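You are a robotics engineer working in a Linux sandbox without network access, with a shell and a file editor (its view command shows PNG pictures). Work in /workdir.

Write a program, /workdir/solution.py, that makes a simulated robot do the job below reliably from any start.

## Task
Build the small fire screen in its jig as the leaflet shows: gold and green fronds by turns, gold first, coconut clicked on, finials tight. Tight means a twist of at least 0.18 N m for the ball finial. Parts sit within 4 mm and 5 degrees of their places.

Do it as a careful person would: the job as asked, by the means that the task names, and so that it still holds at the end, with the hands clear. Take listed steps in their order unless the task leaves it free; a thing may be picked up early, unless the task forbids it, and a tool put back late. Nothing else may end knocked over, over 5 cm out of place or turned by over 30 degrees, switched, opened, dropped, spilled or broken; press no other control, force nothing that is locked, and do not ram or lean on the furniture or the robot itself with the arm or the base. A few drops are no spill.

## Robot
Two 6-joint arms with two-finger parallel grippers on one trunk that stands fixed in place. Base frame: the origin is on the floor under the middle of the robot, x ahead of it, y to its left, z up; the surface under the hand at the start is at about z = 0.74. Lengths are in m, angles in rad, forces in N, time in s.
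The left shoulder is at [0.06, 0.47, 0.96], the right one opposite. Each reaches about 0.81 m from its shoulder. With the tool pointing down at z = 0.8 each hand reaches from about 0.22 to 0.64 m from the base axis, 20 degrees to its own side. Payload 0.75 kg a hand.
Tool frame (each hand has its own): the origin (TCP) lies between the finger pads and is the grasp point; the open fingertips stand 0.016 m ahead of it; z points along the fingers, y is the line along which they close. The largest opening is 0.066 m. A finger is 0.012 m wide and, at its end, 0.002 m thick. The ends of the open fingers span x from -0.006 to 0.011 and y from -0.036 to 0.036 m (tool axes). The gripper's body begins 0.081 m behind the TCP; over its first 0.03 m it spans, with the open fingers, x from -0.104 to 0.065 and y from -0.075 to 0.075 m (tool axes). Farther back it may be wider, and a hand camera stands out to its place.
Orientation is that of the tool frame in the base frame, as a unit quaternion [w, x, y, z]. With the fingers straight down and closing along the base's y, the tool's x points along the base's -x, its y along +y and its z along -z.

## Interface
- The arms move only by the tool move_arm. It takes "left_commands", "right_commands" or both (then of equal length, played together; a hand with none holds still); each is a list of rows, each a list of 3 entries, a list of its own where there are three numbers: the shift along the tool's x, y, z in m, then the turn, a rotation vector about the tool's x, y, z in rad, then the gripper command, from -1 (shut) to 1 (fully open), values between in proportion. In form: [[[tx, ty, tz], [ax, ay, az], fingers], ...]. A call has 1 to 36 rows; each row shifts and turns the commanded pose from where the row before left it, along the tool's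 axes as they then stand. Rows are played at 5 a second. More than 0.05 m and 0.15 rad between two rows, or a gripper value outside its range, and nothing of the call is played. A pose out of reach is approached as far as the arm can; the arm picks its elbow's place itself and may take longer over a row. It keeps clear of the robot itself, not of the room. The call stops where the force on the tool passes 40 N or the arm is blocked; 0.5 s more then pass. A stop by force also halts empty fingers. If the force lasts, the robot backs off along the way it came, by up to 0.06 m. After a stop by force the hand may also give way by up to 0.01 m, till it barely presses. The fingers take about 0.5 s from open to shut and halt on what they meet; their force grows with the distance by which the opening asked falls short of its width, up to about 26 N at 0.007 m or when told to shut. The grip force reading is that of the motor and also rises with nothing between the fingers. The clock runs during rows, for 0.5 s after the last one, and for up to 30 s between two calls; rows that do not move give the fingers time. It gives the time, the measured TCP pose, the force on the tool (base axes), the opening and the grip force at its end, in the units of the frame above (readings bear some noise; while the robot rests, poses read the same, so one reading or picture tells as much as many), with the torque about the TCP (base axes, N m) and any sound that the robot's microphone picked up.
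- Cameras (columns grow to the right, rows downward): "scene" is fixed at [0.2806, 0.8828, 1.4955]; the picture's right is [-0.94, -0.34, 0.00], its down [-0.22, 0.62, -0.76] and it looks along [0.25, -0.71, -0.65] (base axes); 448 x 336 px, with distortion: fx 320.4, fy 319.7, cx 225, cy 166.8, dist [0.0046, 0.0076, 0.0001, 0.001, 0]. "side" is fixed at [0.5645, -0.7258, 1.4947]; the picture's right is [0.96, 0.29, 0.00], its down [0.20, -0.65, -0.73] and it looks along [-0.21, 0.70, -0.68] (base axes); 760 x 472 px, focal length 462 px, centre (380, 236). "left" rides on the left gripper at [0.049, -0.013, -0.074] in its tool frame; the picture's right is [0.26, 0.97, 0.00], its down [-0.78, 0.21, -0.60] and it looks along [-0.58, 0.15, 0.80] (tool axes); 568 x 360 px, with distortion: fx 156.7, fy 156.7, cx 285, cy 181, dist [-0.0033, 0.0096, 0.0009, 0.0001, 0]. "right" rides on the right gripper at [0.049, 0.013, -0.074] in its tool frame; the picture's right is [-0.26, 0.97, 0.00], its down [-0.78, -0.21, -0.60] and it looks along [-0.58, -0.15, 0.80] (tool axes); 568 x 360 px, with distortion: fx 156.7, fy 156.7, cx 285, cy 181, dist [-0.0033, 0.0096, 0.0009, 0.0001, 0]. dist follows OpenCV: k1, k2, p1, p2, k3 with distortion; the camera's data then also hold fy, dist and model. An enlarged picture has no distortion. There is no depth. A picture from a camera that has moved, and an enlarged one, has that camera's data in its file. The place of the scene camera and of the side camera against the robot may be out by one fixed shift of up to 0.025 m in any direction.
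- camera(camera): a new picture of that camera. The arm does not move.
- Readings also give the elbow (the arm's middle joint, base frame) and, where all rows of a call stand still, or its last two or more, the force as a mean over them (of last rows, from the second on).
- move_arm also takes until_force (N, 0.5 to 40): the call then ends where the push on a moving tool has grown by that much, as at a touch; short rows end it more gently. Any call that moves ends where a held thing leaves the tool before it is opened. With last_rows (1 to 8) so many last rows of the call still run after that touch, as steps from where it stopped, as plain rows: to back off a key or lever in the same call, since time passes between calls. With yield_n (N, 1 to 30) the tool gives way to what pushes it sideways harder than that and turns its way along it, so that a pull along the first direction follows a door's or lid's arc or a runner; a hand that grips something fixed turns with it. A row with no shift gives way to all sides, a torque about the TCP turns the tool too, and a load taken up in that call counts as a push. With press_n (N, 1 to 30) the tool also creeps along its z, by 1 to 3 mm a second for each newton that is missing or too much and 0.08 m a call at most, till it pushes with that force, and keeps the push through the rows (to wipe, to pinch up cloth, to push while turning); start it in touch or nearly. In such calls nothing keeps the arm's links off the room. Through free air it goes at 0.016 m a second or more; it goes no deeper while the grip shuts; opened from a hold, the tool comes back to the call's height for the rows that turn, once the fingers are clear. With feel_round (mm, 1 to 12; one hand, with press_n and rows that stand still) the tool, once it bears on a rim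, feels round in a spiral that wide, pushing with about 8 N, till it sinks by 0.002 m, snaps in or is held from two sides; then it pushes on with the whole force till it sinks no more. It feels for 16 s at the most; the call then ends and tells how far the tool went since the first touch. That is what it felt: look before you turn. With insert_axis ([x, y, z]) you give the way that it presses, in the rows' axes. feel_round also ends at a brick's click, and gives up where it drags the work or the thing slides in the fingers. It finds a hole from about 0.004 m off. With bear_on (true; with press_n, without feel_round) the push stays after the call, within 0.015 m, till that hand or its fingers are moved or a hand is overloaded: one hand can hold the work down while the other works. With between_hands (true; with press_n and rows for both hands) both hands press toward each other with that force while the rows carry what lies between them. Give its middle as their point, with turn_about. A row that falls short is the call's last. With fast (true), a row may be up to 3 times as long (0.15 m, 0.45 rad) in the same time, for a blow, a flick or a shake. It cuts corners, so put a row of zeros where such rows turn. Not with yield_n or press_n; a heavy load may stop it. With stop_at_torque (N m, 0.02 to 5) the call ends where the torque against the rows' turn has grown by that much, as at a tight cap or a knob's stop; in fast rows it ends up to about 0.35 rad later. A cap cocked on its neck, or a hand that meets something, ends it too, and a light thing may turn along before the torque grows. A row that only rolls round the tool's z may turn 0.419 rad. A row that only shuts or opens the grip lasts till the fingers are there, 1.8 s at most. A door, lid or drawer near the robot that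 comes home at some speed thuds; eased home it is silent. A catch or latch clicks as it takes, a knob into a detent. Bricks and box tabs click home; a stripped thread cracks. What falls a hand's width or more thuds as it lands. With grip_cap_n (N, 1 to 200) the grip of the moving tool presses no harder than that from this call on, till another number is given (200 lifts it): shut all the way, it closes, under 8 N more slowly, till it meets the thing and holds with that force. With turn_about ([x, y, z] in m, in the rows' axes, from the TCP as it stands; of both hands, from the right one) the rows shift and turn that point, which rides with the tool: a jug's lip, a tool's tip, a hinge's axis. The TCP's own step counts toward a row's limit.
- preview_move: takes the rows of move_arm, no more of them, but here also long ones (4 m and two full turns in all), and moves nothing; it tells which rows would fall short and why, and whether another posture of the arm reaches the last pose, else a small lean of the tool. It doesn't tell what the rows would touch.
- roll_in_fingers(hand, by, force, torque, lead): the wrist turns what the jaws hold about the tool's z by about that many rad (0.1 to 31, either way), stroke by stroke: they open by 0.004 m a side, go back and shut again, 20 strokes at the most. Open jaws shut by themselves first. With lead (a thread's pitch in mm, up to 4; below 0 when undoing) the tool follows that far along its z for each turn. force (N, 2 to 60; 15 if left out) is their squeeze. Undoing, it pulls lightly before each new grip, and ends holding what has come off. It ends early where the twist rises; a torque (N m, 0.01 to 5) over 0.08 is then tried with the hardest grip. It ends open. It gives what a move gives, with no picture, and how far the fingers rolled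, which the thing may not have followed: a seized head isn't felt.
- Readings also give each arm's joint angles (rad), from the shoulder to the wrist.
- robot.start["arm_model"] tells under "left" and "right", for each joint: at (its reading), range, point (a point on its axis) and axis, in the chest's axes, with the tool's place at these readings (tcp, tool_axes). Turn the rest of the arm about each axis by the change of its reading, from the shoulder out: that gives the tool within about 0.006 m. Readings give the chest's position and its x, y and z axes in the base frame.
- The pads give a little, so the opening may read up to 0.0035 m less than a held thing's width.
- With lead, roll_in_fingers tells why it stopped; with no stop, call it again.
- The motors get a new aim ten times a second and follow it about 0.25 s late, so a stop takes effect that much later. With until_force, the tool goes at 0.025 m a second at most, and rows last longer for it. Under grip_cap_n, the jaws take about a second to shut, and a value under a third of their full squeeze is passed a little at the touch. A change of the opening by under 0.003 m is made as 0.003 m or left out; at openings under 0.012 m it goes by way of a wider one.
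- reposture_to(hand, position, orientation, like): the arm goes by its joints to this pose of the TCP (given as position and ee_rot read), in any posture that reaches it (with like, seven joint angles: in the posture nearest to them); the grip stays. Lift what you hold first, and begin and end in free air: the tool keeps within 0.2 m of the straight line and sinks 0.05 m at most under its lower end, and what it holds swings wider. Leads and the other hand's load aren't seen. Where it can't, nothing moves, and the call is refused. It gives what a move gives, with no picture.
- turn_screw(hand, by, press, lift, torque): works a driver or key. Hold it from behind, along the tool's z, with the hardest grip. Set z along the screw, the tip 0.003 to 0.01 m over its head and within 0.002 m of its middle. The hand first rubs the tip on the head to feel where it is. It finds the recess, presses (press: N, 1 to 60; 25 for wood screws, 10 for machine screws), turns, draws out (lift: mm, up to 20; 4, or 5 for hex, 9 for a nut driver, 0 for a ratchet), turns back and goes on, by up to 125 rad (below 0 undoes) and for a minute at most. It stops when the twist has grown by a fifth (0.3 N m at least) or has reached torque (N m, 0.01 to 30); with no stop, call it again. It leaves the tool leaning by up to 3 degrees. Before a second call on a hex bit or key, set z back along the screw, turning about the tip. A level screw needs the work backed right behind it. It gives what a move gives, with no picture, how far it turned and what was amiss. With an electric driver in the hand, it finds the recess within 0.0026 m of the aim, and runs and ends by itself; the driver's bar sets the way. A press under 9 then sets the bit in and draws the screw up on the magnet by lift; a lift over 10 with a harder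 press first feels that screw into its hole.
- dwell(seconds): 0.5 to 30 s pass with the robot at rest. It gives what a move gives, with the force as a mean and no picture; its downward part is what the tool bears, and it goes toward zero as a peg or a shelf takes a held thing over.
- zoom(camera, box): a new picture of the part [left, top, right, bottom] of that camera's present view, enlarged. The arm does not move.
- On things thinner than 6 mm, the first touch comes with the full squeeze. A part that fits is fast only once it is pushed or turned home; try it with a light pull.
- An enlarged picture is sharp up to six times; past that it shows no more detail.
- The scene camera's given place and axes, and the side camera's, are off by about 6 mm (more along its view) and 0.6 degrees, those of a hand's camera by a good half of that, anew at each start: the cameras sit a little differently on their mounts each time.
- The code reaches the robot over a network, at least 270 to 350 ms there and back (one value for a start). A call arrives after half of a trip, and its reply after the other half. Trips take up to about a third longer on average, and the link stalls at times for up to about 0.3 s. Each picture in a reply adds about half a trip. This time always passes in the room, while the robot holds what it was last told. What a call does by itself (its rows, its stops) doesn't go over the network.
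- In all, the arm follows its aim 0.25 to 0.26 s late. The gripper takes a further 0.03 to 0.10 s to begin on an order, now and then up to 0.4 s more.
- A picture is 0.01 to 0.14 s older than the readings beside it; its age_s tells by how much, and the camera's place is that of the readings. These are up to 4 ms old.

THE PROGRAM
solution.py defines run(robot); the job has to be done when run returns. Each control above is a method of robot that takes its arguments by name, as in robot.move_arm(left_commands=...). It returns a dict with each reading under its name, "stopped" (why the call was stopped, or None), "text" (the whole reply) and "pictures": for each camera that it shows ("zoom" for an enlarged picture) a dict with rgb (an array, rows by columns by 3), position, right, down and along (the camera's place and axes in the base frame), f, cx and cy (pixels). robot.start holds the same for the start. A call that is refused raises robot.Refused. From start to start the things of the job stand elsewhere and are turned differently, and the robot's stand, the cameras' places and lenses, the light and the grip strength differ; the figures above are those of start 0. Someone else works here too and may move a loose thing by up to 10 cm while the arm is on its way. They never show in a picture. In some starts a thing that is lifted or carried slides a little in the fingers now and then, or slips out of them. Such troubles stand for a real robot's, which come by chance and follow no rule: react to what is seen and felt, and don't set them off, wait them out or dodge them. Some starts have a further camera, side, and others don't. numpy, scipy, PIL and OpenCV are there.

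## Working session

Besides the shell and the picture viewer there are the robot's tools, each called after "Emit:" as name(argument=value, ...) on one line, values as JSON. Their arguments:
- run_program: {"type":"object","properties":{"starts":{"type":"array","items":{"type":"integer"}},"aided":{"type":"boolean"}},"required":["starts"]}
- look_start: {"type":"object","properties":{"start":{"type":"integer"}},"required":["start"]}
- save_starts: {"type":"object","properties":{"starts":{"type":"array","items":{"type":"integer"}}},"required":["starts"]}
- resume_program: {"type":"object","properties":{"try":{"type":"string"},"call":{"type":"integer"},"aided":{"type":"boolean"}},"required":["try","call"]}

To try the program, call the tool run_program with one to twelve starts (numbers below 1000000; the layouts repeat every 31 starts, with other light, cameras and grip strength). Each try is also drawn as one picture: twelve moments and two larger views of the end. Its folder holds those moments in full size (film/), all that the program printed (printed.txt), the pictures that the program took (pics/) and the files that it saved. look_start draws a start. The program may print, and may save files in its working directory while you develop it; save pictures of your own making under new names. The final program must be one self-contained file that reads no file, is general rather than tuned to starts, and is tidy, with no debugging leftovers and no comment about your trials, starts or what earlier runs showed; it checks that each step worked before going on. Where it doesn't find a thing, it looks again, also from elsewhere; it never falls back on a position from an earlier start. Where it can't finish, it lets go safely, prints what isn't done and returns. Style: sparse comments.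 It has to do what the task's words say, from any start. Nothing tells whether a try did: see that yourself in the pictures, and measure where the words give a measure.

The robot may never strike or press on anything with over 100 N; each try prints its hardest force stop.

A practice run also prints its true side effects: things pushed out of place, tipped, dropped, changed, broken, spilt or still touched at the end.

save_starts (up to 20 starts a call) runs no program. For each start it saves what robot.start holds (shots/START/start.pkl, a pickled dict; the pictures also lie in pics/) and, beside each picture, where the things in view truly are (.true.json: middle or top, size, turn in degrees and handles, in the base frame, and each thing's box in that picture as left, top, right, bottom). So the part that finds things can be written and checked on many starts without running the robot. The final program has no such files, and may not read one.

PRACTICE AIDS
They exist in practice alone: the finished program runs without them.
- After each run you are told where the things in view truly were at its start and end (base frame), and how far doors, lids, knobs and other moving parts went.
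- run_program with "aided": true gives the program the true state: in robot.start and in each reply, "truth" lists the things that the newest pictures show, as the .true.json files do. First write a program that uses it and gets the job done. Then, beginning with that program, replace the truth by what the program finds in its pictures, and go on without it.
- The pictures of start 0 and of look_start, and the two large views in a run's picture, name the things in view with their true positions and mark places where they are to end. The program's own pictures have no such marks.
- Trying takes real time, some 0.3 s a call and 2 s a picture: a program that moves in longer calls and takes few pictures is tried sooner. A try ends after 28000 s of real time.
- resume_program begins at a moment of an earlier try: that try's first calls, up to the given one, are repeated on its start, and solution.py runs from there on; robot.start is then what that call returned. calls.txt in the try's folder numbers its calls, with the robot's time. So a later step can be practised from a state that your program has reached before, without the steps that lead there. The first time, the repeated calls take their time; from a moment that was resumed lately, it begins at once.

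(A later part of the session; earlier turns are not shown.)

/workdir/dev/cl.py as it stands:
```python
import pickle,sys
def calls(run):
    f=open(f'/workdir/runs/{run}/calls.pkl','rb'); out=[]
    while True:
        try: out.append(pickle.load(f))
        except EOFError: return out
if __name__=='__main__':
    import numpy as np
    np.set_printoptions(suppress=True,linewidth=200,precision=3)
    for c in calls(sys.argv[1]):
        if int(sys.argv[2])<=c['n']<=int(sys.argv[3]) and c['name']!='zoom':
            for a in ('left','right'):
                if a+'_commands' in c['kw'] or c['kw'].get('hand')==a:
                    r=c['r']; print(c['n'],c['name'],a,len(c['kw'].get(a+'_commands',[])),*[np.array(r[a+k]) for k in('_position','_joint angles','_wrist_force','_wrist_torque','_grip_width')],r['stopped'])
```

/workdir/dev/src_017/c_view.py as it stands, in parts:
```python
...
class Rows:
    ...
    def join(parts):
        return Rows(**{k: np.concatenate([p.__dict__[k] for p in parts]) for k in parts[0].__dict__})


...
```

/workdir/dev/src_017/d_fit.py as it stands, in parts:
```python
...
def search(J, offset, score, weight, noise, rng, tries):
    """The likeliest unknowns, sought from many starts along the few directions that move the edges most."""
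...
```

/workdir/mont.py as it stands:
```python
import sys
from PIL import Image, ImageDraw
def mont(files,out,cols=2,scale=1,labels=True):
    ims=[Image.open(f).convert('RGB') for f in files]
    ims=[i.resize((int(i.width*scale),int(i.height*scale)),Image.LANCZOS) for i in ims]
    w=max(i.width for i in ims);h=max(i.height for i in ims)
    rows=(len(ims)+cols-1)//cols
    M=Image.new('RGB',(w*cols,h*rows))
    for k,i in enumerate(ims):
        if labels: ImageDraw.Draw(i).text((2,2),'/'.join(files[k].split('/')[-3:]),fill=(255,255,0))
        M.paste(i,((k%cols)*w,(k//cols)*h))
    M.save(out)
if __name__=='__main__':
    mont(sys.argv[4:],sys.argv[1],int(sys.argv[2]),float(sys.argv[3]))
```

```bash
cd /workdir; n=$(grep "plan panel" runs/017_start94/log.txt | head -1 | sed 's/\[\([0-9]*\).*/\1/'); ./lr 017_start94 $n $((n+32)) 170 | cut -c1-150; grep "plan panel" runs/017_start*/log.txt | awk -F: '!s[$1]++' | cut -c10-140; grep "plan panel" runs/017_start94/log.txt | cut -c1-120 | sed -n '3,8p'
```

```text
677 ===== upright call 677
677 plan panel [632.42 inf inf] ['fit left at [-140, 0, 198] tilt 38>38 lee 0.24 0.41 q4 0.4 1.2']
678 travel right 2 26 [1.1 -2. 0.7] [-0.3 -0.2 0.2] [0.07 -0.97 2.32 0.49 1.22 -0.75]
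679 travel left 2 12 [-0.6 -0.6 -0.2] [-0.1 0.4 0.1] [-0.22 -0.57 2.44 0.25 0.63 -0.41]
681 look panel [ds] [-0.1 -0.2 -0.2] [-0.2 0.1 0.] panel:0.95/2823 panel rac:0.97/1074
682 glide 0.0 [-0.4 -0. 0.1] [-0.1 -0.1 0.] [0.2 -0.7 1.2] [0. 0.12 0.06] 
683 grip panel 4.7 4.8
684 glide 2 [1.2 0.1 4.2] [-0.3 -0.9 0.1] [1.2 0.3 -5.6] [0.05 0.14 0.01] 
686 look panel [ds] [-5.9 -13.3 -2.6] [-6. 1.6 -1.9] panel:0.28/2991 panel rac:0.63/1527
687 look panel [dsl] [-9.6 0.6 -7.7] [0.6 2.8 -1.3] panel:0.33/3530 panel rac:0.77/1583
687 look panel [dsl] [-44.9 -1.4 -26.] [-0.3 12.4 -0.3] panel:0.97/2900 panel rac:0.90/1118
688 glide 2 [-0.7 -0.5 3.1] [0.1 -0.9 -0.4] [3.6 -0.6 -3.] [0.21 0.31 0.17] 
690 look panel [ds] [6.7 -7.2 1.5] [-3.1 -2.5 -2.9] panel:0.24/2766 panel rac:0.61/1446
691 look panel [dsl] [-6.6 1.6 1.2] [0.5 -0.2 0.1] panel:0.30/3436 panel rac:0.70/1531
691 look panel [dsl] [-49.1 -0.4 -28.2] [-0.2 13.6 -0.1] panel:0.97/2955 panel rac:0.88/948
692 glide 0.0 [1.7 0.3 3.7] [-0.1 -0.9 -0.] [-3.3 0.7 -1.5] [0.07 -0.23 0.] 
694 glide 0.0 [-1.2 -0.2 -0.1] [-0.1 -0.1 -0.] [0. -0.1 -1.5] [0.01 -0.05 -0.03] 
694 TROUBLE the panel sticks to the panel rack
694 -- call 694
694 plan panel [632.68 inf inf] ['fit left at [-140, 0, 198] tilt 38>38 lee 0.24 0.43 q4 0.4 1.2']
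695 travel left 2 28 [-1.4 -0.1 -0.1] [0.2 0. -0.3] [-0.22 -0.59 2.47 0.26 0.62 2.72]
697 look panel [ds] [3.2 -0.8 -0.2] [-1.1 0. 0.1] panel:0.98/2755 panel rac:0.94/1043
698 glide 0.0 [-0.2 1. -1.2] [0. -0.2 0.4] [0.2 0.1 0.8] [-0.02 0.11 0.06] 
699 grip panel 4.7 4.8
700 glide 2 [2.1 0.5 5.2] [-0.2 -1. 0.] [1. -0.1 -7.4] [0.03 0.16 -0.01] 
702 look panel [ds] [-10.4 -11.4 1.9] [-6.4 2.9 -1.7] panel:0.24/3045 panel rac:0.61/1739
703 look panel [dsl] [7.2 -17.5 1.6] [-6.4 -5. 2.4] panel:0.30/3423 panel rac:0.67/2395
703 look panel [dsl] [-46.2 -1.2 -26.9] [-0.4 12.9 -0.4] panel:0.95/2984 panel rac:0.89/1159
704 glide 2 [0.6 -0.2 3.3] [0.3 -0.7 -0.1] [3.1 -0.6 -3.2] [0.12 0.29 0.12] 
706 look panel [ds] [-0.3 -16.6 -0.2] [-8. 0.9 -2.6] panel:0.19/3079 panel rac:0.63/1650
707 look panel [dsl] [0.2 1.9 -0.7] [0.6 -1. -0.4] panel:0.27/3413 panel rac:0.75/1449
707 look panel [dsl] [-48.4 -1.7 -28.2] [-0.2 13.4 -0.4] panel:0.97/3093 panel rac:0.93/898
708 glide 0.0 [2.1 -0.5 4.3] [0. -1.1 -0.] [-2.5 0.2 -1.5] [0. -0.26 -0.07] 
start101/log.txt:[739 1224s c105] plan panel [4.87] ['fit left at [0, 0, 198] tilt 43>44 lee 0.19 0.35 q4 0.4 1.2']
start102/log.txt:[576 984s c73] plan panel [2.] ['fit left at [0, 0, 198] tilt 41>42 lee 0.48 0.46 q4 0.7 1.3']
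start103/log.txt:[667 1078s c92] plan panel [14.54] ['fit left at [-10, 0, 198] tilt 45>46 lee 0.35 0.14 q4 0.5 1.4']
start106/log.txt:[717 1146s c85] plan panel [1.91] ['fit left at [0, 0, 198] tilt 38>38 lee 0.36 0.46 q4 0.6 1.2']
start107/log.txt:[798 1378s c131] plan panel [30.05] ['fit left at [-20, 0, 198] tilt 43>40 lee 0.12 0.15 q4 0.3 1.3']
start116/log.txt:[699 1147s c96] plan panel [8.23] ['fit left at [0, 0, 198] tilt 42>43 lee 0.12 0.23 q4 0.3 1.3']
start121/log.txt:[730 1158s c95] plan panel [11.13] ['fit left at [0, 0, 198] tilt 45>44 lee 0.24 0.14 q4 0.4 1.3']
start94/log.txt:[677 1120s c101] plan panel [632.42    inf    inf] ['fit left at [-140, 0, 198] tilt 38>38 lee 0.24 0.41 q4 0.4 1.2
start95/log.txt:[648 1053s c91] plan panel [27.9] ['fit left at [-20, 0, 198] tilt 44>43 lee 0.12 0.15 q4 0.3 1.3']
start97/log.txt:[680 1243s c105] plan panel [31.91] ['fit left at [-20, 0, 198] tilt 37>36 lee 0.33 0.23 q4 0.5 1.2']
[710 1182s c111] plan panel [635.15    inf    inf] ['fit left at [-140, 0, 198] tilt 23>24 lee 0.57 0.28 q4 0.8 1.4']
[714 1196s c116] plan panel [633.89    inf    inf] ['fit left at [-140, 0, 198] tilt 23>24 lee 0.56 0.28 q4 0.8 1.3']
[730 1221s c122] plan panel [634.4   inf   inf] ['fit left at [-140, 0, 198] tilt 41>41 lee 0.16 0.45 q4 0.4 1.1']
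[746 1252s c128] plan panel [635.45    inf    inf] ['fit left at [-140, 0, 198] tilt 41>41 lee 0.16 0.43 q4 0.4 1.2']
[762 1283s c134] plan panel [635.71    inf    inf] ['fit left at [-140, 0, 198] tilt 73>71 lee 0.26 0.57 q4 0.7 1.2']
[768 1298s c139] plan panel [570.93    inf    inf] ['fit left at [-140, 0, 198] tilt 45>54 lee 0.18 0.52 q4 0.4 1.1']
```

```bash
cd /workdir; cat > lv <<'EOF'
#!/bin/bash
/workdir/ls_ 0$1_start$2 $3 $4 ${5:-140} | grep -v "lean [-0-9.]* \(True\|False\)" | awk '!(/look panel/ && seen[$1]++)'
EOF
chmod +x lv; ./lv 17 116 740 845 | uniq -f1 | head -75
```

```text
740 look panel [slr] [-0.5 -0.5 -0.] [0.1 0.1 0.1] panel:0.89 upright:0.89
740 panel lean -0.4 abs -3.3 rail -0.5 base -0.3
740 plan plain rail [12.86] ['fit left at [0, 30, 12] tilt 49>50 0.5 0.7']
744 look plain rail [lr] [-1.9 0.2 1.6] [0.3 3.3 0.1] plain rai:0.93 rail rack:0.94
746 grip plain rail 21.1 21.8
747 glide 2 [1. -1.8 2.5] [0. -0.5 -0.2] [0.4 0. -5.1] [0.16 0.04 -0.03] 
749 look plain rail [rd] [2.1 0.8 -0.1] [-0.3 0.2 0.2] plain rai:0.90 rail rack:0.95
754 look plain rail [slr] [0.4 -1.9 -0.1] [0.2 -0.4 0.] plain rai:0.91 upright:0.83
757 look plain rail [sl] [-0.3 0.3 -0.3] [0.1 -0.2 0.1] plain rai:0.94 upright:0.91
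759 glide 0 [0.8 -0.3 -0.4] [-0.2 -0. 0.] [0.4 0.4 -0.8] [0.19 0.03 -0.03] 
759 level 0 28.7
760 glide 0 [0.5 -0.3 0.1] [-0.2 -0. 0.] [0. -0.8 -1.7] [0.16 0.06 -0.01] 
760 level 0 21.3
761 glide 0 [0.4 -0.8 -0.5] [0.1 -0.3 0.2] [3.7 -1.9 -1.7] [0.06 0.11 -0.12] 
761 level 0 18.5
764 look plain rail [sl] [-0.1 0.6 -0.3] [0.2 1.5 0.1] plain rai:0.85 upright:0.90
764 misfit [17.86 1.33 1.33] [-1.2 0.6 17.9] [0.3 1.3 0.1]
767 look panel [slr] [0.9 0.5 0.5] [-0. -0. 0.5] panel:0.85 upright:0.91
767 panel lean 0.7 abs -1.3 rail -3.1 base -0.8
769 glide -3 [1.7 0.4 3.8] [-0.5 -0.3 0.7] [0.5 -0.3 4.4] [0.21 0.13 -0.05] 
769 level 0 11.1
770 glide -3 [1.8 0.4 3.7] [-0.6 -0.4 0.6] [-0.6 1.2 6.5] [0. -0.03 0.03] 
770 level 0 11.1
771 glide -5 [-0.1 -0.8 -0.1] [-0.1 0. -0.1] [4.7 -2.7 0.3] [0.2 0.08 0.03] 
771 level 1 10.1
774 look plain rail [sl] [-0.1 0.1 0.3] [-0.1 1.2 -0.2] plain rai:0.94 upright:0.92
774 misfit [10.22 1.49 1.42] [-0.9 1.1 10.2] [-0.3 1.4 0.1]
775 glide -3 [3.6 -0.8 9.5] [-1.2 -0.5 0.4] [-0.5 0.5 8.8] [0.08 0.21 -0.2] 
775 level 0 10.3
776 glide -5 [0.9 -0.6 -0.8] [-0.3 0.7 0.5] [4.3 -1.8 -0.4] [-0.04 0.11 -0.05] 
776 level 1 8.6
779 look plain rail [sl] [-0.8 -0.8 0.3] [-0. 0.2 -0.3] plain rai:0.94 upright:0.92
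779 misfit [9.01 0.99 0.46] [-0.8 -0.6 9.] [-0.3 0.4 0.]
780 glide -8 [-0.5 -0.6 -0.5] [-0.2 0.6 0.6] [-0.9 0.3 0.1] [-0.17 0.13 -0.05] 
780 level 2 7.5
783 look plain rail [sl] [-0.1 -0.3 0.2] [-0.1 0.5 -0.] plain rai:0.92 upright:0.92
783 misfit [8.32 0.88 0.9] [-0.8 -0.4 8.3] [-0.6 0.7 0.]
786 look panel [slr] [1.5 1.4 0.9] [-0.6 0.3 0.1] panel:0.80 upright:0.93
786 panel lean 0.9 abs 2.9 rail -1.7 base -0.9
787 glide 3 [-1.6 -1.5 -0.7] [0.2 0.4 -0.1] [1.2 1. -5.8] [0.25 0.23 -0.2] 
788 glide 3 [-2.4 -3.6 1.3] [0.1 -0.4 -0.9] [-0.3 0.3 -7.] [0.15 0.12 -0.21] 
789 glide 3 [-3.7 -4.8 0.1] [0.3 -0.4 -1.] [-0.4 -1.1 -6.4] [0.13 0.16 -0.23] 
790 glide 3 [-5.3 -6.1 -0.5] [0.3 -0.2 -1.1] [-0.1 -1. -7.3] [0.13 0.18 -0.27] 
791 glide 3 [-5.8 -7.5 -0.5] [0.2 -0.6 -1.4] [0.2 -1. -7.] [0.11 0.08 -0.24] 
794 look plain rail [sl] [-0.8 0.2 -1.3] [0.2 5.2 -0.5] plain rai:0.59 upright:0.89
796 look plain rail [slrd] [-1.4 0.1 -0.2] [0.2 4.4 -0.5] plain rai:0.33 upright:0.87
796 look plain rail [slrd] [0.3 1.5 -3.9] [7.2 6.2 3.1] plain rai:0.89 upright:0.91
800 glide 0 [1.6 0.4 2.4] [-0.6 0.1 0.5] [-0.8 0.1 -0.8] [0.14 0.09 -0.26] 
800 level 0 31.7
801 glide 0 [1.9 0.2 3.6] [-0.5 -0. 0.4] [0.3 -0.8 -1.8] [0.12 0.09 -0.28] 
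801 level 0 29.5
802 glide -5 [2.3 2.7 -3.3] [0.2 0.3 0.5] [1.2 0.2 -3.4] [0.15 0.04 -0.16] 
802 level 1 25.0
803 glide 0 [2.4 1. 3.5] [-0.5 0.1 0.4] [-0.3 0.7 -0.7] [0.12 0.03 -0.17] 
803 level 0 22.7
804 glide -5 [2.4 2.4 -1.9] [-0.1 0.4 0.7] [3.2 -2.3 -2.4] [0.15 0.05 -0.14] 
804 level 1 19.8
807 look plain rail [sd] [-0.3 -2.1 0.8] [-2.6 3.7 -0.7] plain rai:0.99 upright:0.89
807 misfit [22.72 1.83 4.62] [1.5 1. 22.7] [-2.8 3.7 0.4]
808 glide 0 [2.6 1.9 5.5] [-0.4 -0.4 0.6] [3.8 -2.8 -2.5] [0.05 0.13 -0.21] 
808 level 0 24.8
809 glide -5 [2.9 2.2 -2.2] [0.2 0. 0.7] [3.5 -2.2 -2.3] [0.15 0.09 -0.25] 
809 level 1 21.4
810 glide 0 [2.6 1.5 2.4] [-0.3 -0.1 0.7] [2.1 -0.6 -1.9] [0.19 0.08 -0.15] 
810 level 0 21.6
813 look plain rail [sd] [-0.4 -0.4 1.3] [-2.2 0.8 -0.9] plain rai:0.97 upright:0.90
813 misfit [27.49 1.99 2.67] [2. 0.2 27.5] [-2.5 0.9 0.4]
814 glide -5 [3. 2.6 -1.7] [0.1 0.3 0.8] [2.6 -1.2 -2.] [0.19 0.16 -0.19] 
814 level 1 24.6
817 look plain rail [sd] [-0.5 -0.3 0.3] [-0.8 0.1 -0.7] plain rai:0.95 upright:0.88
817 misfit [27.21 2.7 1.06] [2.6 -0.6 27.2] [-1. 0.3 0.1]
818 glide -8 [1.8 2.7 -5.4] [0.2 1.1 0.8] [1. -1.6 -3.6] [0.14 0.03 -0.01] 
818 level 2 20.5
819 glide 0 [3.1 2.3 2.] [-0.4 0.1 0.9] [4. -3.2 -2.4] [0.28 0.11 -0.13] 
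819 level 0 21.2
```

```bash
cd /workdir; ./lr 017_start116 786 800 170 | grep -v look | cut -c1-130 | head -40; cd dev; cat > t.py <<'EOF'
from cl import calls
import numpy as np
for c in calls('017_start116'):
    if 780<=c['n']<=793 and c['name']=='move_arm':
        r=c['r']; k=c['kw']['left_commands']; print(c['n'],len(k),np.round(np.sum([x[0] for x in k],0)*1e3,1),np.round(np.sum([x[1] for x in k],0)*57.3,1),r['left_position'],r['left_joint angles'],[l for l in r['text'].split('\n') if l[:4] not in('left','righ','ches','time')][:2])
EOF
python t.py | cut -c1-260
```

```text
786 panel lean 0.9 abs 2.9 rail -1.7 base -0.9
787 glide 3 [-1.6 -1.5 -0.7] [0.2 0.4 -0.1] [1.2 1. -5.8] [0.25 0.23 -0.2] 
788 glide 3 [-2.4 -3.6 1.3] [0.1 -0.4 -0.9] [-0.3 0.3 -7.] [0.15 0.12 -0.21] 
789 glide 3 [-3.7 -4.8 0.1] [0.3 -0.4 -1.] [-0.4 -1.1 -6.4] [0.13 0.16 -0.23] 
790 glide 3 [-5.3 -6.1 -0.5] [0.3 -0.2 -1.1] [-0.1 -1. -7.3] [0.13 0.18 -0.27] 
791 glide 3 [-5.8 -7.5 -0.5] [0.2 -0.6 -1.4] [0.2 -1. -7.] [0.11 0.08 -0.24] 
792 glide 0.0 [-4.3 -5.5 -1.] [0.2 -0.4 -0.9] [-1. -0.6 -0.8] [0.15 0.17 -0.3] 
797 glide 0.0 [-3.2 -4.2 -6.5] [1. -0.4 -1.1] [3.3 -2.8 -4.3] [0.45 0.15 -0.49] 
798 glide 0.0 [-3.2 -3.8 -2.8] [0.8 -0.4 -0.9] [-1.4 -1.2 -6.6] [0.4 0.1 -0.36] 
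799 glide 0.0 [-0.3 0.8 2.5] [-0.7 0.6 0.5] [2.8 -4.1 -4.2] [0.23 0.18 -0.38] 
800 glide 0 [1.6 0.4 2.4] [-0.6 0.1 0.5] [-0.8 0.1 -0.8] [0.14 0.09 -0.26] 
800 level 0 31.7
780 15 [ 8.1 -8.4  9.3] [ 1.1  0.9 -0.2] [0.5285, 0.0943, 1.0495] [0.557, 0.356, 0.0, 1.37, 0.611, 0.667, -1.531] []
781 2 [3.6 4.2 4. ] [-0.5 -0.  -0.4] [0.5298, 0.0945, 1.0499] [0.555, 0.358, 0.0, 1.37, 0.623, 0.661, -1.548] []
787 3 [-23.8  16.3 -22.7] [-2.3 -1.1  1.4] [0.5294, 0.0929, 1.0565] [0.562, 0.358, 0.0, 1.342, 0.581, 0.686, -1.515] []
788 3 [-1.7  5.5 -5.1] [-0.2  0.2 -0.2] [0.5285, 0.0906, 1.0655] [0.564, 0.354, 0.0, 1.321, 0.576, 0.7, -1.518] []
789 3 [-4.3  3.7 -4.2] [ 0. -0.  0.] [0.5271, 0.089, 1.0713] [0.567, 0.353, 0.0, 1.304, 0.56, 0.717, -1.499] []
790 3 [-4.3  3.7 -4.2] [ 0. -0.  0.] [0.5256, 0.0875, 1.0777] [0.571, 0.351, 0.0, 1.285, 0.548, 0.738, -1.48] []
791 4 [-4.3  3.7 -4.2] [ 0. -0.  0.] [0.525, 0.0859, 1.0847] [0.574, 0.351, 0.0, 1.265, 0.538, 0.752, -1.471] []
792 3 [ 20.5 -17.8  22.4] [ 2.3  1.4 -1. ] [0.5265, 0.0881, 1.0781] [0.571, 0.349, 0.0, 1.286, 0.546, 0.731, -1.478] []
```

```bash
cd /workdir/dev; cat > t.py <<'EOF'
from lib import *
np.set_printoptions(precision=3,suppress=True)
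for c in calls('017_start116'):
    if 780<=c['n']<=793 and c['name']=='move_arm':
        r=c['r']; k=c['kw']['left_commands']; R=Rotation.from_quat(np.roll(r['left_ee_rot'],-1)).as_matrix()
        print(c['n'],np.round(R@np.sum([x[0] for x in k],0)*1e3,1),R[:,2],R[:,0],r['left_grip_width'],r['left_gripper_force'],r['time_s'])
EOF
python t.py | cut -c1-200; cd ..; ls runs/017_start116/look_079[46]* runs/017_start116/look_0783*; rm -f v/*; python mont.py v/a.jpg 1 0.8 runs/017_start116/look_0783_* runs/017_start116/look_0794_*
```

```text
780 [ -0.8  -0.5 -14.9] [ 0.405 -0.669 -0.623] [ 0.323  0.742 -0.587] 0.0214 32.8 1276.7
781 [ 6.4  0.1 -2.4] [ 0.407 -0.674 -0.616] [ 0.33   0.738 -0.589] 0.0214 33.6 1277.9
787 [-3.4 -2.2 36.4] [ 0.405 -0.667 -0.625] [ 0.339  0.744 -0.575] 0.0214 33.1 1282.4
788 [2.  2.2 7.1] [ 0.408 -0.672 -0.618] [ 0.356  0.74  -0.57 ] 0.0214 33.4 1283.8
789 [-0.1 -0.3  7. ] [ 0.403 -0.673 -0.62 ] [ 0.357  0.739 -0.571] 0.0214 32.9 1285.3
790 [-0.1 -0.3  7. ] [ 0.399 -0.675 -0.621] [ 0.358  0.737 -0.573] 0.0214 33.5 1286.7
791 [-0.2 -0.3  7. ] [ 0.4   -0.677 -0.618] [ 0.366  0.736 -0.569] 0.0218 32.9 1288.3
792 [  1.5  -0.1 -35.2] [ 0.406 -0.673 -0.618] [ 0.357  0.739 -0.571] 0.0214 32.2 1289.8
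runs/017_start116/look_0783_162.jpg
runs/017_start116/look_0794_168.jpg
runs/017_start116/look_0796_169.jpg
runs/017_start116/look_0796_170.jpg
```

View /workdir/v/a.jpg

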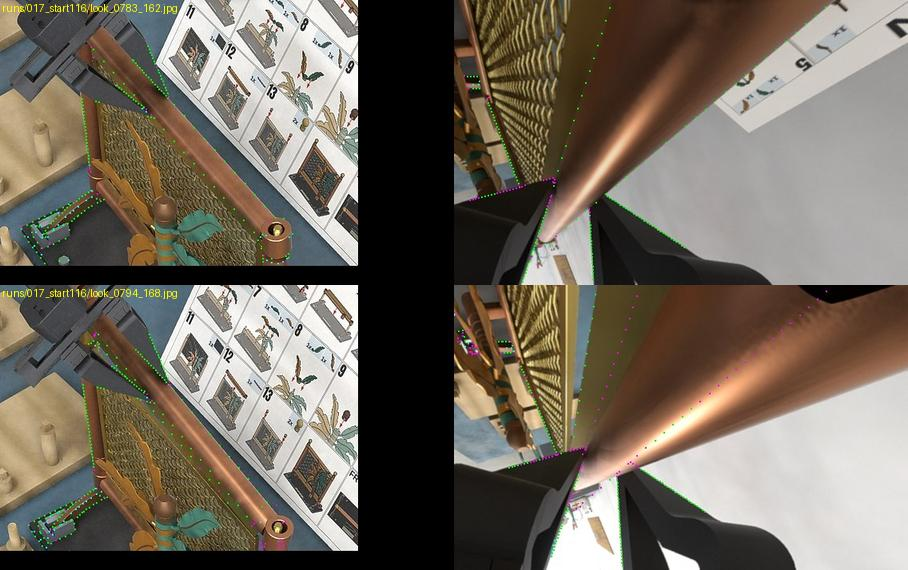

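```bash
cd /workdir; ./lv 17 116 820 843 | uniq -f1 | tail -16; echo; ./lv 17 95 760 860 120 | grep -v "level" | uniq -f1 | head -50
```

```text
824 level 0 22.3
825 glide -5 [2.4 2.8 -2.8] [-0.1 1. 1.1] [3.2 -3.3 -2.6] [0.05 0.14 -0.06] 
825 level 1 18.4
828 look plain rail [sd] [-0.9 -0. 0.6] [-1.3 0.4 -1.4] plain rai:0.95 upright:0.87
828 misfit [22.8 3.39 2.29] [2.6 2.2 22.8] [-2.1 1. -0.]
832 look plain rail [ds] [-2.7 -0.8 -0.6] [-2.1 -1.1 -0.5] plain rai:0.48 upright:0.88
834 look plain rail [dsrl] [-2.8 -2.2 -7.8] [-0. -2.3 -0.7] plain rai:0.49 upright:0.79
834 look plain rail [dsrl] [-4. -0. -11.] [2.1 3.8 -0.8] plain rai:0.94 upright:0.93
834 misfit [11.9 0.6 4.8] [-0.1 0.6 11.9] [0.1 4.8 -0.2]
834 TROUBLE the plain rail does not sit in its place
838 look panel [lsr] [-0.3 -0.7 1.3] [0.5 -0.7 0.1] panel:0.80 upright:0.97
838 panel lean -2.1 abs 1.0 rail -2.6 base -2.5
841 look panel [lsr] [1. 0.3 -0.1] [-0.6 -1.4 -0.1] panel:0.79 upright:0.97
841 panel lean -5.9 abs -3.8 rail -2.3 base -1.5
841 plan plain rail [] []
841 TROUBLE no grip brings the plain rail to its place

763 look panel [lsd] [-0.4 -0.5 0.2] [-0.2 0.2 -0.1] panel:0.95 upright:0.96
763 panel lean 10.5 abs 10.6 rail 4.2 base -0.6
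763 straighten 3.0290600570781194 (l([[0.19, -0.42, -0.89],
767 look panel [lsd] [0.9 0.5 -0.1] [0.1 -0.3 0.] panel:0.94 upright:0.93
767 panel lean 10.4 abs 9.8 rail 5.4 base -0.0
776 plan plain rail [6.66] ['fit right at [1, -30, 11] tilt 41>36 1.2 1.1']
780 look plain rail [rld] [-0.8 0.2 0.2] [4.3 -2.2 6.7] plain rai:0.49 upright:0.91
781 look plain rail [rlds] [1.6 -1.4 -5.9] [-2.2 -5.4 3.6] plain rai:0.26 upright:0.85
781 look plain rail [rlds] [-0.2 0.5 1.] [6.1 -9.4 7.7] plain rai:0.87 upright:0.88
781 misfit [37.2 8.59 15.06] [-6.2 -6. 37.2] [3. -10.9 10.]
781 TROUBLE the right arm cannot follow a straight line
785 look panel [lsr] [0.2 1. 0.4] [0.7 -0.3 0.1] panel:0.84 upright:0.95
785 panel lean 10.3 abs 9.7 rail 2.2 base 0.5
785 straighten inf None
788 look panel [lsr] [-1.9 -3.3 -1.] [-0.7 0.5 0.2] panel:0.83 upright:0.93
788 panel lean 10.2 abs 11.0 rail 0.4 base -0.7
788 straighten inf None
788 plan plain rail [13.25] ['hand over right at [0, -30, 12] tilt 35>77 1.3 0.5', 'fit left at [0, 30, 12] tilt 101>49 
793 look plain rail [rl] [5.2 3.9 0.7] [2.3 2.3 -9.1] plain rai:0.96 gold rack:0.91
793 TROUBLE the plain rail has moved
796 look panel [sd] [1.7 0.8 -0.3] [-0.2 -0.6 0.1] panel:1.00 upright:0.79
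796 panel lean 9.5 abs 9.0 rail 1.3 base 0.7
796 straighten inf None
798 look panel [sd] [-0. 0.3 -0.2] [0.1 0.1 -0.1] panel:1.00 upright:0.83
798 panel lean 9.9 abs 9.4 rail 1.7 base 0.7
798 straighten inf None
798 plan plain rail [13.91] ['hand over right at [-1, -29, 14] tilt 78>78 0.5 0.5', 'fit left at [0, 30, 12] tilt 100>49
802 look plain rail [rl] [1.8 -1.5 0.5] [-0.2 -0.1 -0.6] plain rai:0.96 gold rack:0.87
804 grip plain rail 21.2 21.8
812 look plain rail [sld] [0.3 2. 0.3] [-0.6 0.4 -0.1] plain rai:0.98 upright:0.94
815 look plain rail [sl] [0. 0.6 0.1] [0.1 0.3 0.] plain rai:0.90 upright:0.86
818 glide 0 [0.4 -0.3 -0.5] [0.2 -0. -0.2] [4.9 -3.9 -1.7] [0.2 0.02 -0.04] 
819 glide 0 [0.8 -0.5 2.8] [0.1 -0.3 -0.2] [4.8 -3.5 -0.8] [0.19 0.05 -0.05] 
820 glide 0 [0.7 -0.2 2.2] [0. -0.2 -0.2] [4.7 -3.3 -1.3] [0.17 0.09 0.] 
823 look plain rail [sl] [0.8 2. -0.3] [0.3 -1.5 0.2] plain rai:0.98 upright:0.80
823 misfit [17.92 1.78 1.44] [-0.2 1.7 17.9] [0.5 -1.3 -0.]
826 look panel [sld] [-1.6 -2.5 -0.7] [-0.7 1.2 0.1] panel:0.94 upright:0.96
826 panel lean 5.2 abs 5.3 rail 2.0 base 0.3
828 glide -3 [-0.7 -0.6 4.] [-0.4 -0.6 0.] [-5.5 2.9 0.7] [0.1 -0.15 0.05] 
829 glide -5 [-0.8 -0.5 0.7] [-0. 0.4 0.2] [1.8 -2.1 -1.3] [-0.02 0.04 0.02] 
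832 look plain rail [ld] [-0. -1.4 -0.] [0.2 1.3 -0.3] plain rai:0.90 upright:1.00
832 misfit [11.29 1.88 5.16] [-0.5 -1.8 11.3] [0.1 -5.1 0.4]
833 glide -3 [0.9 -1.1 11.2] [-0.8 -1.3 -0.3] [-4.5 3.9 4.1] [0.04 -0.16 -0.02] 
834 glide -5 [-0.1 -0.1 0.6] [0.2 -0.2 -0.1] [3.6 -2.7 0.3] [0.16 -0.05 0.06] 
837 look plain rail [sl] [-0.5 0.8 -1.] [0.3 3.7 0.1] plain rai:0.95 upright:0.84
837 misfit [10.7 0.25 2.79] [0.3 -0. 10.7] [-0.1 -2.8 -0.1]
838 glide -8 [0.8 0.5 0.7] [0.3 0. -0.3] [2.4 -1.8 3.5] [0.11 0. -0.09] 
841 look plain rail [sl] [-0.6 0.1 -0.5] [0.2 5.7 -0.1] plain rai:0.93 upright:0.88
841 misfit [10.77 0.21 1.07] [0.2 -0.1 10.8] [-0.1 -1.1 -0.1]
844 look panel [sld] [-0.6 -1.1 0.4] [-1. -0.2 0.1] panel:0.93 upright:0.95
```

```bash
cd /workdir; rm -f v/*; cd dev; cat > t.py <<'EOF'
from lib import *
fs=[c['file'] for c in calls('017_start116') if c['n'] in(763,764,773,774)]
print(fs); os.system('cd /workdir; python mont.py v/a.jpg 2 1.0 '+' '.join(fs))
for c in calls('017_start116'):
    t=c['r'].get('truth')
    if t and 733<=c['n']<=786:
        print(c['n'],[(x['name'][:12],round(x['centre'][0]*1e3,1),round(x['centre'][2]*1e3,1),x['yaw']) for x in t if re.search('plain|panel|copper upright',x['name'])])
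EOF
python t.py | uniq -f1 | cut -c1-200
```

```text
['/workdir/runs/017_start116/pics/821_zoom.png', '/workdir/runs/017_start116/pics/822_zoom.png', '/workdir/runs/017_start116/pics/831_zoom.png', '/workdir/runs/017_start116/pics/832_zoom.png']
733 [('plain copper', 321.0, 782.0, -90.0), ('copper uprig', 533.0, 936.0, -73.0), ('copper uprig', 533.0, 936.0, -54.0), ('brass mesh p', 533.0, 917.0, -90.0)]
747 [('plain copper', 322.0, 829.0, -91.0), ('copper uprig', 533.0, 936.0, -73.0), ('copper uprig', 533.0, 936.0, -54.0), ('brass mesh p', 533.0, 917.0, -90.0)]
748 [('plain copper', 323.0, 830.0, -90.0), ('copper uprig', 533.0, 936.0, -73.0), ('copper uprig', 533.0, 936.0, -54.0), ('brass mesh p', 533.0, 917.0, -90.0)]
750 [('plain copper', 293.0, 1289.0, -36.0), ('copper uprig', 533.0, 936.0, -73.0), ('copper uprig', 533.0, 936.0, -54.0), ('brass mesh p', 533.0, 917.0, -90.0)]
751 [('plain copper', 524.0, 1068.0, -90.0), ('copper uprig', 533.0, 936.0, -73.0), ('copper uprig', 533.0, 936.0, -54.0), ('brass mesh p', 533.0, 917.0, -90.0)]
753 [('plain copper', 525.0, 1068.0, -90.0), ('copper uprig', 533.0, 936.0, -73.0), ('copper uprig', 533.0, 936.0, -54.0), ('brass mesh p', 533.0, 917.0, -90.0)]
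755 [('plain copper', 531.0, 1060.0, -90.0), ('copper uprig', 533.0, 936.0, -73.0), ('copper uprig', 533.0, 936.0, -54.0), ('brass mesh p', 533.0, 917.0, -90.0)]
758 [('plain copper', 531.0, 1062.0, -90.0), ('copper uprig', 533.0, 936.0, -73.0), ('copper uprig', 533.0, 936.0, -54.0), ('brass mesh p', 533.0, 917.0, -90.0)]
759 [('plain copper', 533.0, 1053.0, -90.0), ('copper uprig', 533.0, 936.0, -73.0), ('copper uprig', 533.0, 936.0, -54.0), ('brass mesh p', 533.0, 917.0, -90.0)]
760 [('plain copper', 533.0, 1046.0, -90.0), ('copper uprig', 533.0, 936.0, -73.0), ('copper uprig', 534.0, 936.0, -54.0), ('brass mesh p', 533.0, 917.0, -90.0)]
761 [('plain copper', 533.0, 1043.0, -90.0), ('copper uprig', 533.0, 936.0, -73.0), ('copper uprig', 534.0, 936.0, -54.0), ('brass mesh p', 533.0, 917.0, -90.0)]
762 [('plain copper', 532.0, 1043.0, -90.0), ('copper uprig', 533.0, 936.0, -73.0), ('copper uprig', 533.0, 936.0, -54.0), ('brass mesh p', 533.0, 917.0, -90.0)]
764 [('plain copper', 531.0, 1043.0, -90.0), ('copper uprig', 533.0, 936.0, -73.0), ('copper uprig', 533.0, 936.0, -54.0), ('brass mesh p', 533.0, 917.0, -90.0)]
768 [('plain copper', 534.0, 1043.0, -90.0), ('copper uprig', 534.0, 936.0, -73.0), ('copper uprig', 535.0, 936.0, -54.0), ('brass mesh p', 533.0, 917.0, -90.0)]
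769 [('plain copper', 535.0, 1036.0, -89.0), ('copper uprig', 534.0, 936.0, -73.0), ('copper uprig', 536.0, 936.0, -54.0), ('brass mesh p', 534.0, 917.0, -90.0)]
770 [('plain copper', 535.0, 1036.0, -90.0), ('copper uprig', 534.0, 936.0, -73.0), ('copper uprig', 536.0, 936.0, -54.0), ('brass mesh p', 534.0, 917.0, -90.0)]
771 [('plain copper', 532.0, 1035.0, -90.0), ('copper uprig', 534.0, 936.0, -75.0), ('copper uprig', 533.0, 936.0, -54.0), ('brass mesh p', 533.0, 917.0, -90.0)]
772 [('plain copper', 533.0, 1035.0, -90.0), ('copper uprig', 534.0, 936.0, -75.0), ('copper uprig', 534.0, 936.0, -54.0), ('brass mesh p', 533.0, 917.0, -90.0)]
775 [('plain copper', 537.0, 1035.0, -90.0), ('copper uprig', 536.0, 936.0, -75.0), ('copper uprig', 536.0, 936.0, -52.0), ('brass mesh p', 535.0, 917.0, -90.0)]
776 [('plain copper', 534.0, 1034.0, -90.0), ('copper uprig', 534.0, 936.0, -76.0), ('copper uprig', 534.0, 936.0, -53.0), ('brass mesh p', 534.0, 917.0, -90.0)]
780 [('plain copper', 534.0, 1033.0, -90.0), ('copper uprig', 534.0, 936.0, -77.0), ('copper uprig', 535.0, 936.0, -51.0), ('brass mesh p', 534.0, 917.0, -90.0)]
781 [('plain copper', 535.0, 1033.0, -90.0), ('copper uprig', 535.0, 936.0, -77.0), ('copper uprig', 536.0, 936.0, -51.0), ('brass mesh p', 535.0, 917.0, -90.0)]
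784 [('plain copper', 536.0, 1033.0, -90.0), ('copper uprig', 535.0, 936.0, -77.0), ('copper uprig', 536.0, 936.0, -51.0), ('brass mesh p', 535.0, 917.0, -90.0)]
785 [('plain copper', 536.0, 1033.0, -90.0), ('copper uprig', 535.0, 936.0, -77.0), ('copper uprig', 536.0, 936.0, -50.0), ('brass mesh p', 535.0, 917.0, -90.0)]
```

View /workdir/v/a.jpg

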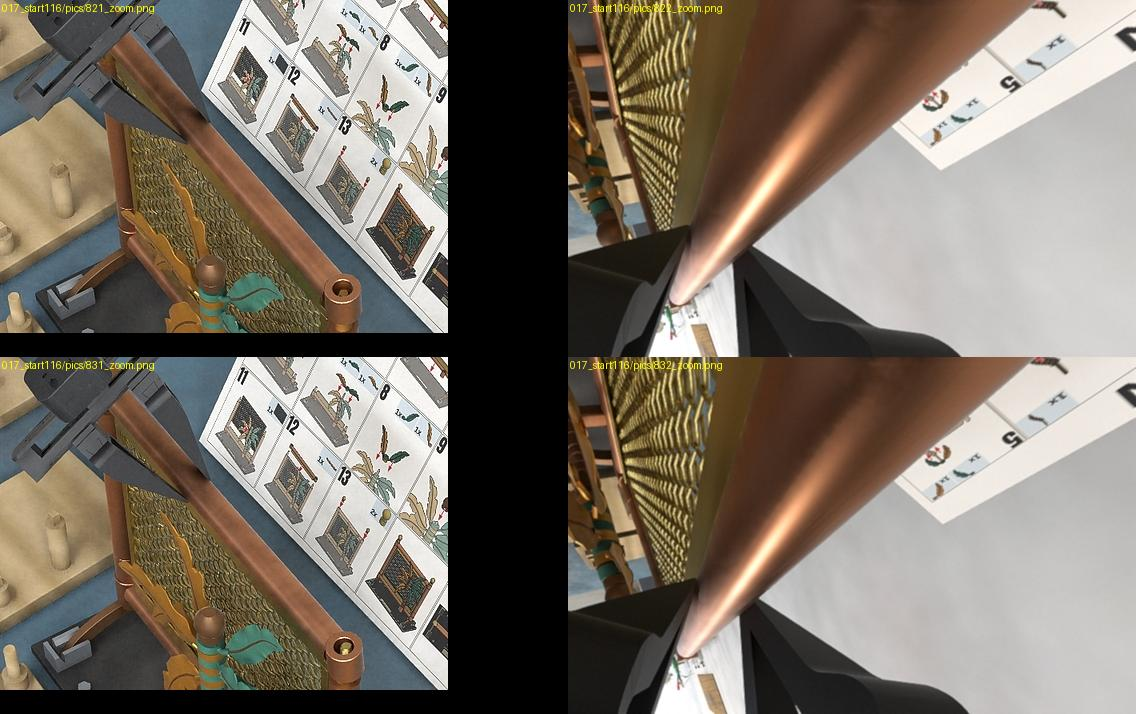

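```bash
cd /workdir/dev; cat > cap.py <<'EOF'
import sys,re
from cl import calls
for run in sys.argv[1:]:
    run=run.replace('_','_start'); out=[]
    L={}
    for l in open(f'/workdir/runs/{run}/log.txt'):
        m=re.match(r'\[(\d+) .*\]\s+glide (-?\d+)',l)
        if m: L[int(m[1])]=m[2]
    for c in calls(run):
        t=c['r'].get('truth')
        if not t or c['name']!='move_arm': continue
        g=lambda n:next((x for x in t if n in x['name']),None); r,p=g('plain'),g('panel'); s=g('arched')
        if r and p and 1.02<r['centre'][2]<1.046 and abs(r['centre'][0]-p['centre'][0])<.02:
            x0=s['centre'][0]; k=list(c['kw'].values()); n=max(len(v) for v in k if isinstance(v,list))
            out.append(f"{'S' if n>13 else ''}{L.get(c['n'],'')}:h{r['centre'][2]*1e3-1026:.0f}({(r['centre'][0]-x0)*1e3:.0f}/{(p['centre'][0]-x0)*2e3:.0f}{'' if abs(r['yaw'])==90 else 'y'})")
            if r['centre'][2]<1.0265: break
    print(run,' '.join(out[:34]))
EOF
python cap.py 016_58 017_97 017_101 017_102 017_106 017_107 017_116 017_103 017_95
```

```text
016_start58 0:h16(-3/-6) 0:h16(-3/-6) 0:h16(-5/-6) -3:h3(-4/-4) 0:h3(-3/-4) -3:h0(-3/-4)
017_start97 0:h17(-1/8) 0:h14(-4/6) 0:h14(0/8) -3:h13(1/10) S-5:h7(-5/-4) -3:h2(-1/-2) 0:h2(-1/-2) -3:h0(0/0)
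017_start101 0:h17(1/0) 0:h17(0/0) 0:h16(0/0) -3:h6(0/0) 0:h5(0/0) -3:h0(-1/0)
017_start102 0:h18(-3/-6) 0:h16(-3/-6) 0:h16(-5/-6) -3:h2(-4/-4) 0:h2(-2/-2) -3:h0(-1/-2)
017_start106 0:h18(-3/-4) 0:h18(-3/-4) 0:h16(-1/-4) -3:h2(-2/-2) 0:h0(-2/-2)
017_start107 S-5:h19(3/10y) 0:h16(3/10y) S-5:h14(4/10) 0:h14(3/10y) 0:h15(5/12) -3:h11(4/10) -3:h10(5/10) S-5:h10(5/10) 0:h11(6/12) -3:h10(6/10) S-5:h8(5/8) :h0(5/4)
017_start116 0:h17(-2/-4) 0:h17(-3/-4) 0:h17(-1/-4) -3:h10(0/-2y) -3:h10(0/-2) S-5:h9(-3/-4) 0:h9(-2/-4) -3:h9(2/0) S-5:h8(-1/-2) 0:h8(-1/-2) S-8:h7(-1/-2) 0:h7(0/0) 3:h12(0/0) S-5:h19(4/-4y) S-5:h17(6/-4) :h11(6/-4) 0:h10(2/-6y) :h10(2/-6y)
017_start103 0:h15(-1/10) 0:h14(0/10) 0:h14(4/10) -3:h13(1/10) S-5:h8(-1/10) -3:h2(0/12) 0:h2(1/12) -3:h0(1/12)
017_start95 0:h17(-1/10) 0:h13(1/10y) -3:h10(3/10) S-5:h10(-1/6) 0:h10(1/10) -3:h10(3/10) S-5:h10(2/10) 0:h10(3/10) S-8:h10(4/10) 0:h10(4/10) 3:h10(5/8) 0:h17(10/8y) 0:h17(9/8y) S-5:h13(9/-4y) 0:h16(10/-4y) 0:h19(9/-4y) S-5:h15(8/-4y) 0:h18(9/-4y) S-5:h15(8/-4y) 0:h15(9/-4y) 0:h14(8/-4y) S-5:h18(4/-2y) 0:h19(3/-4y) S-8:h18(3/-4y)
```

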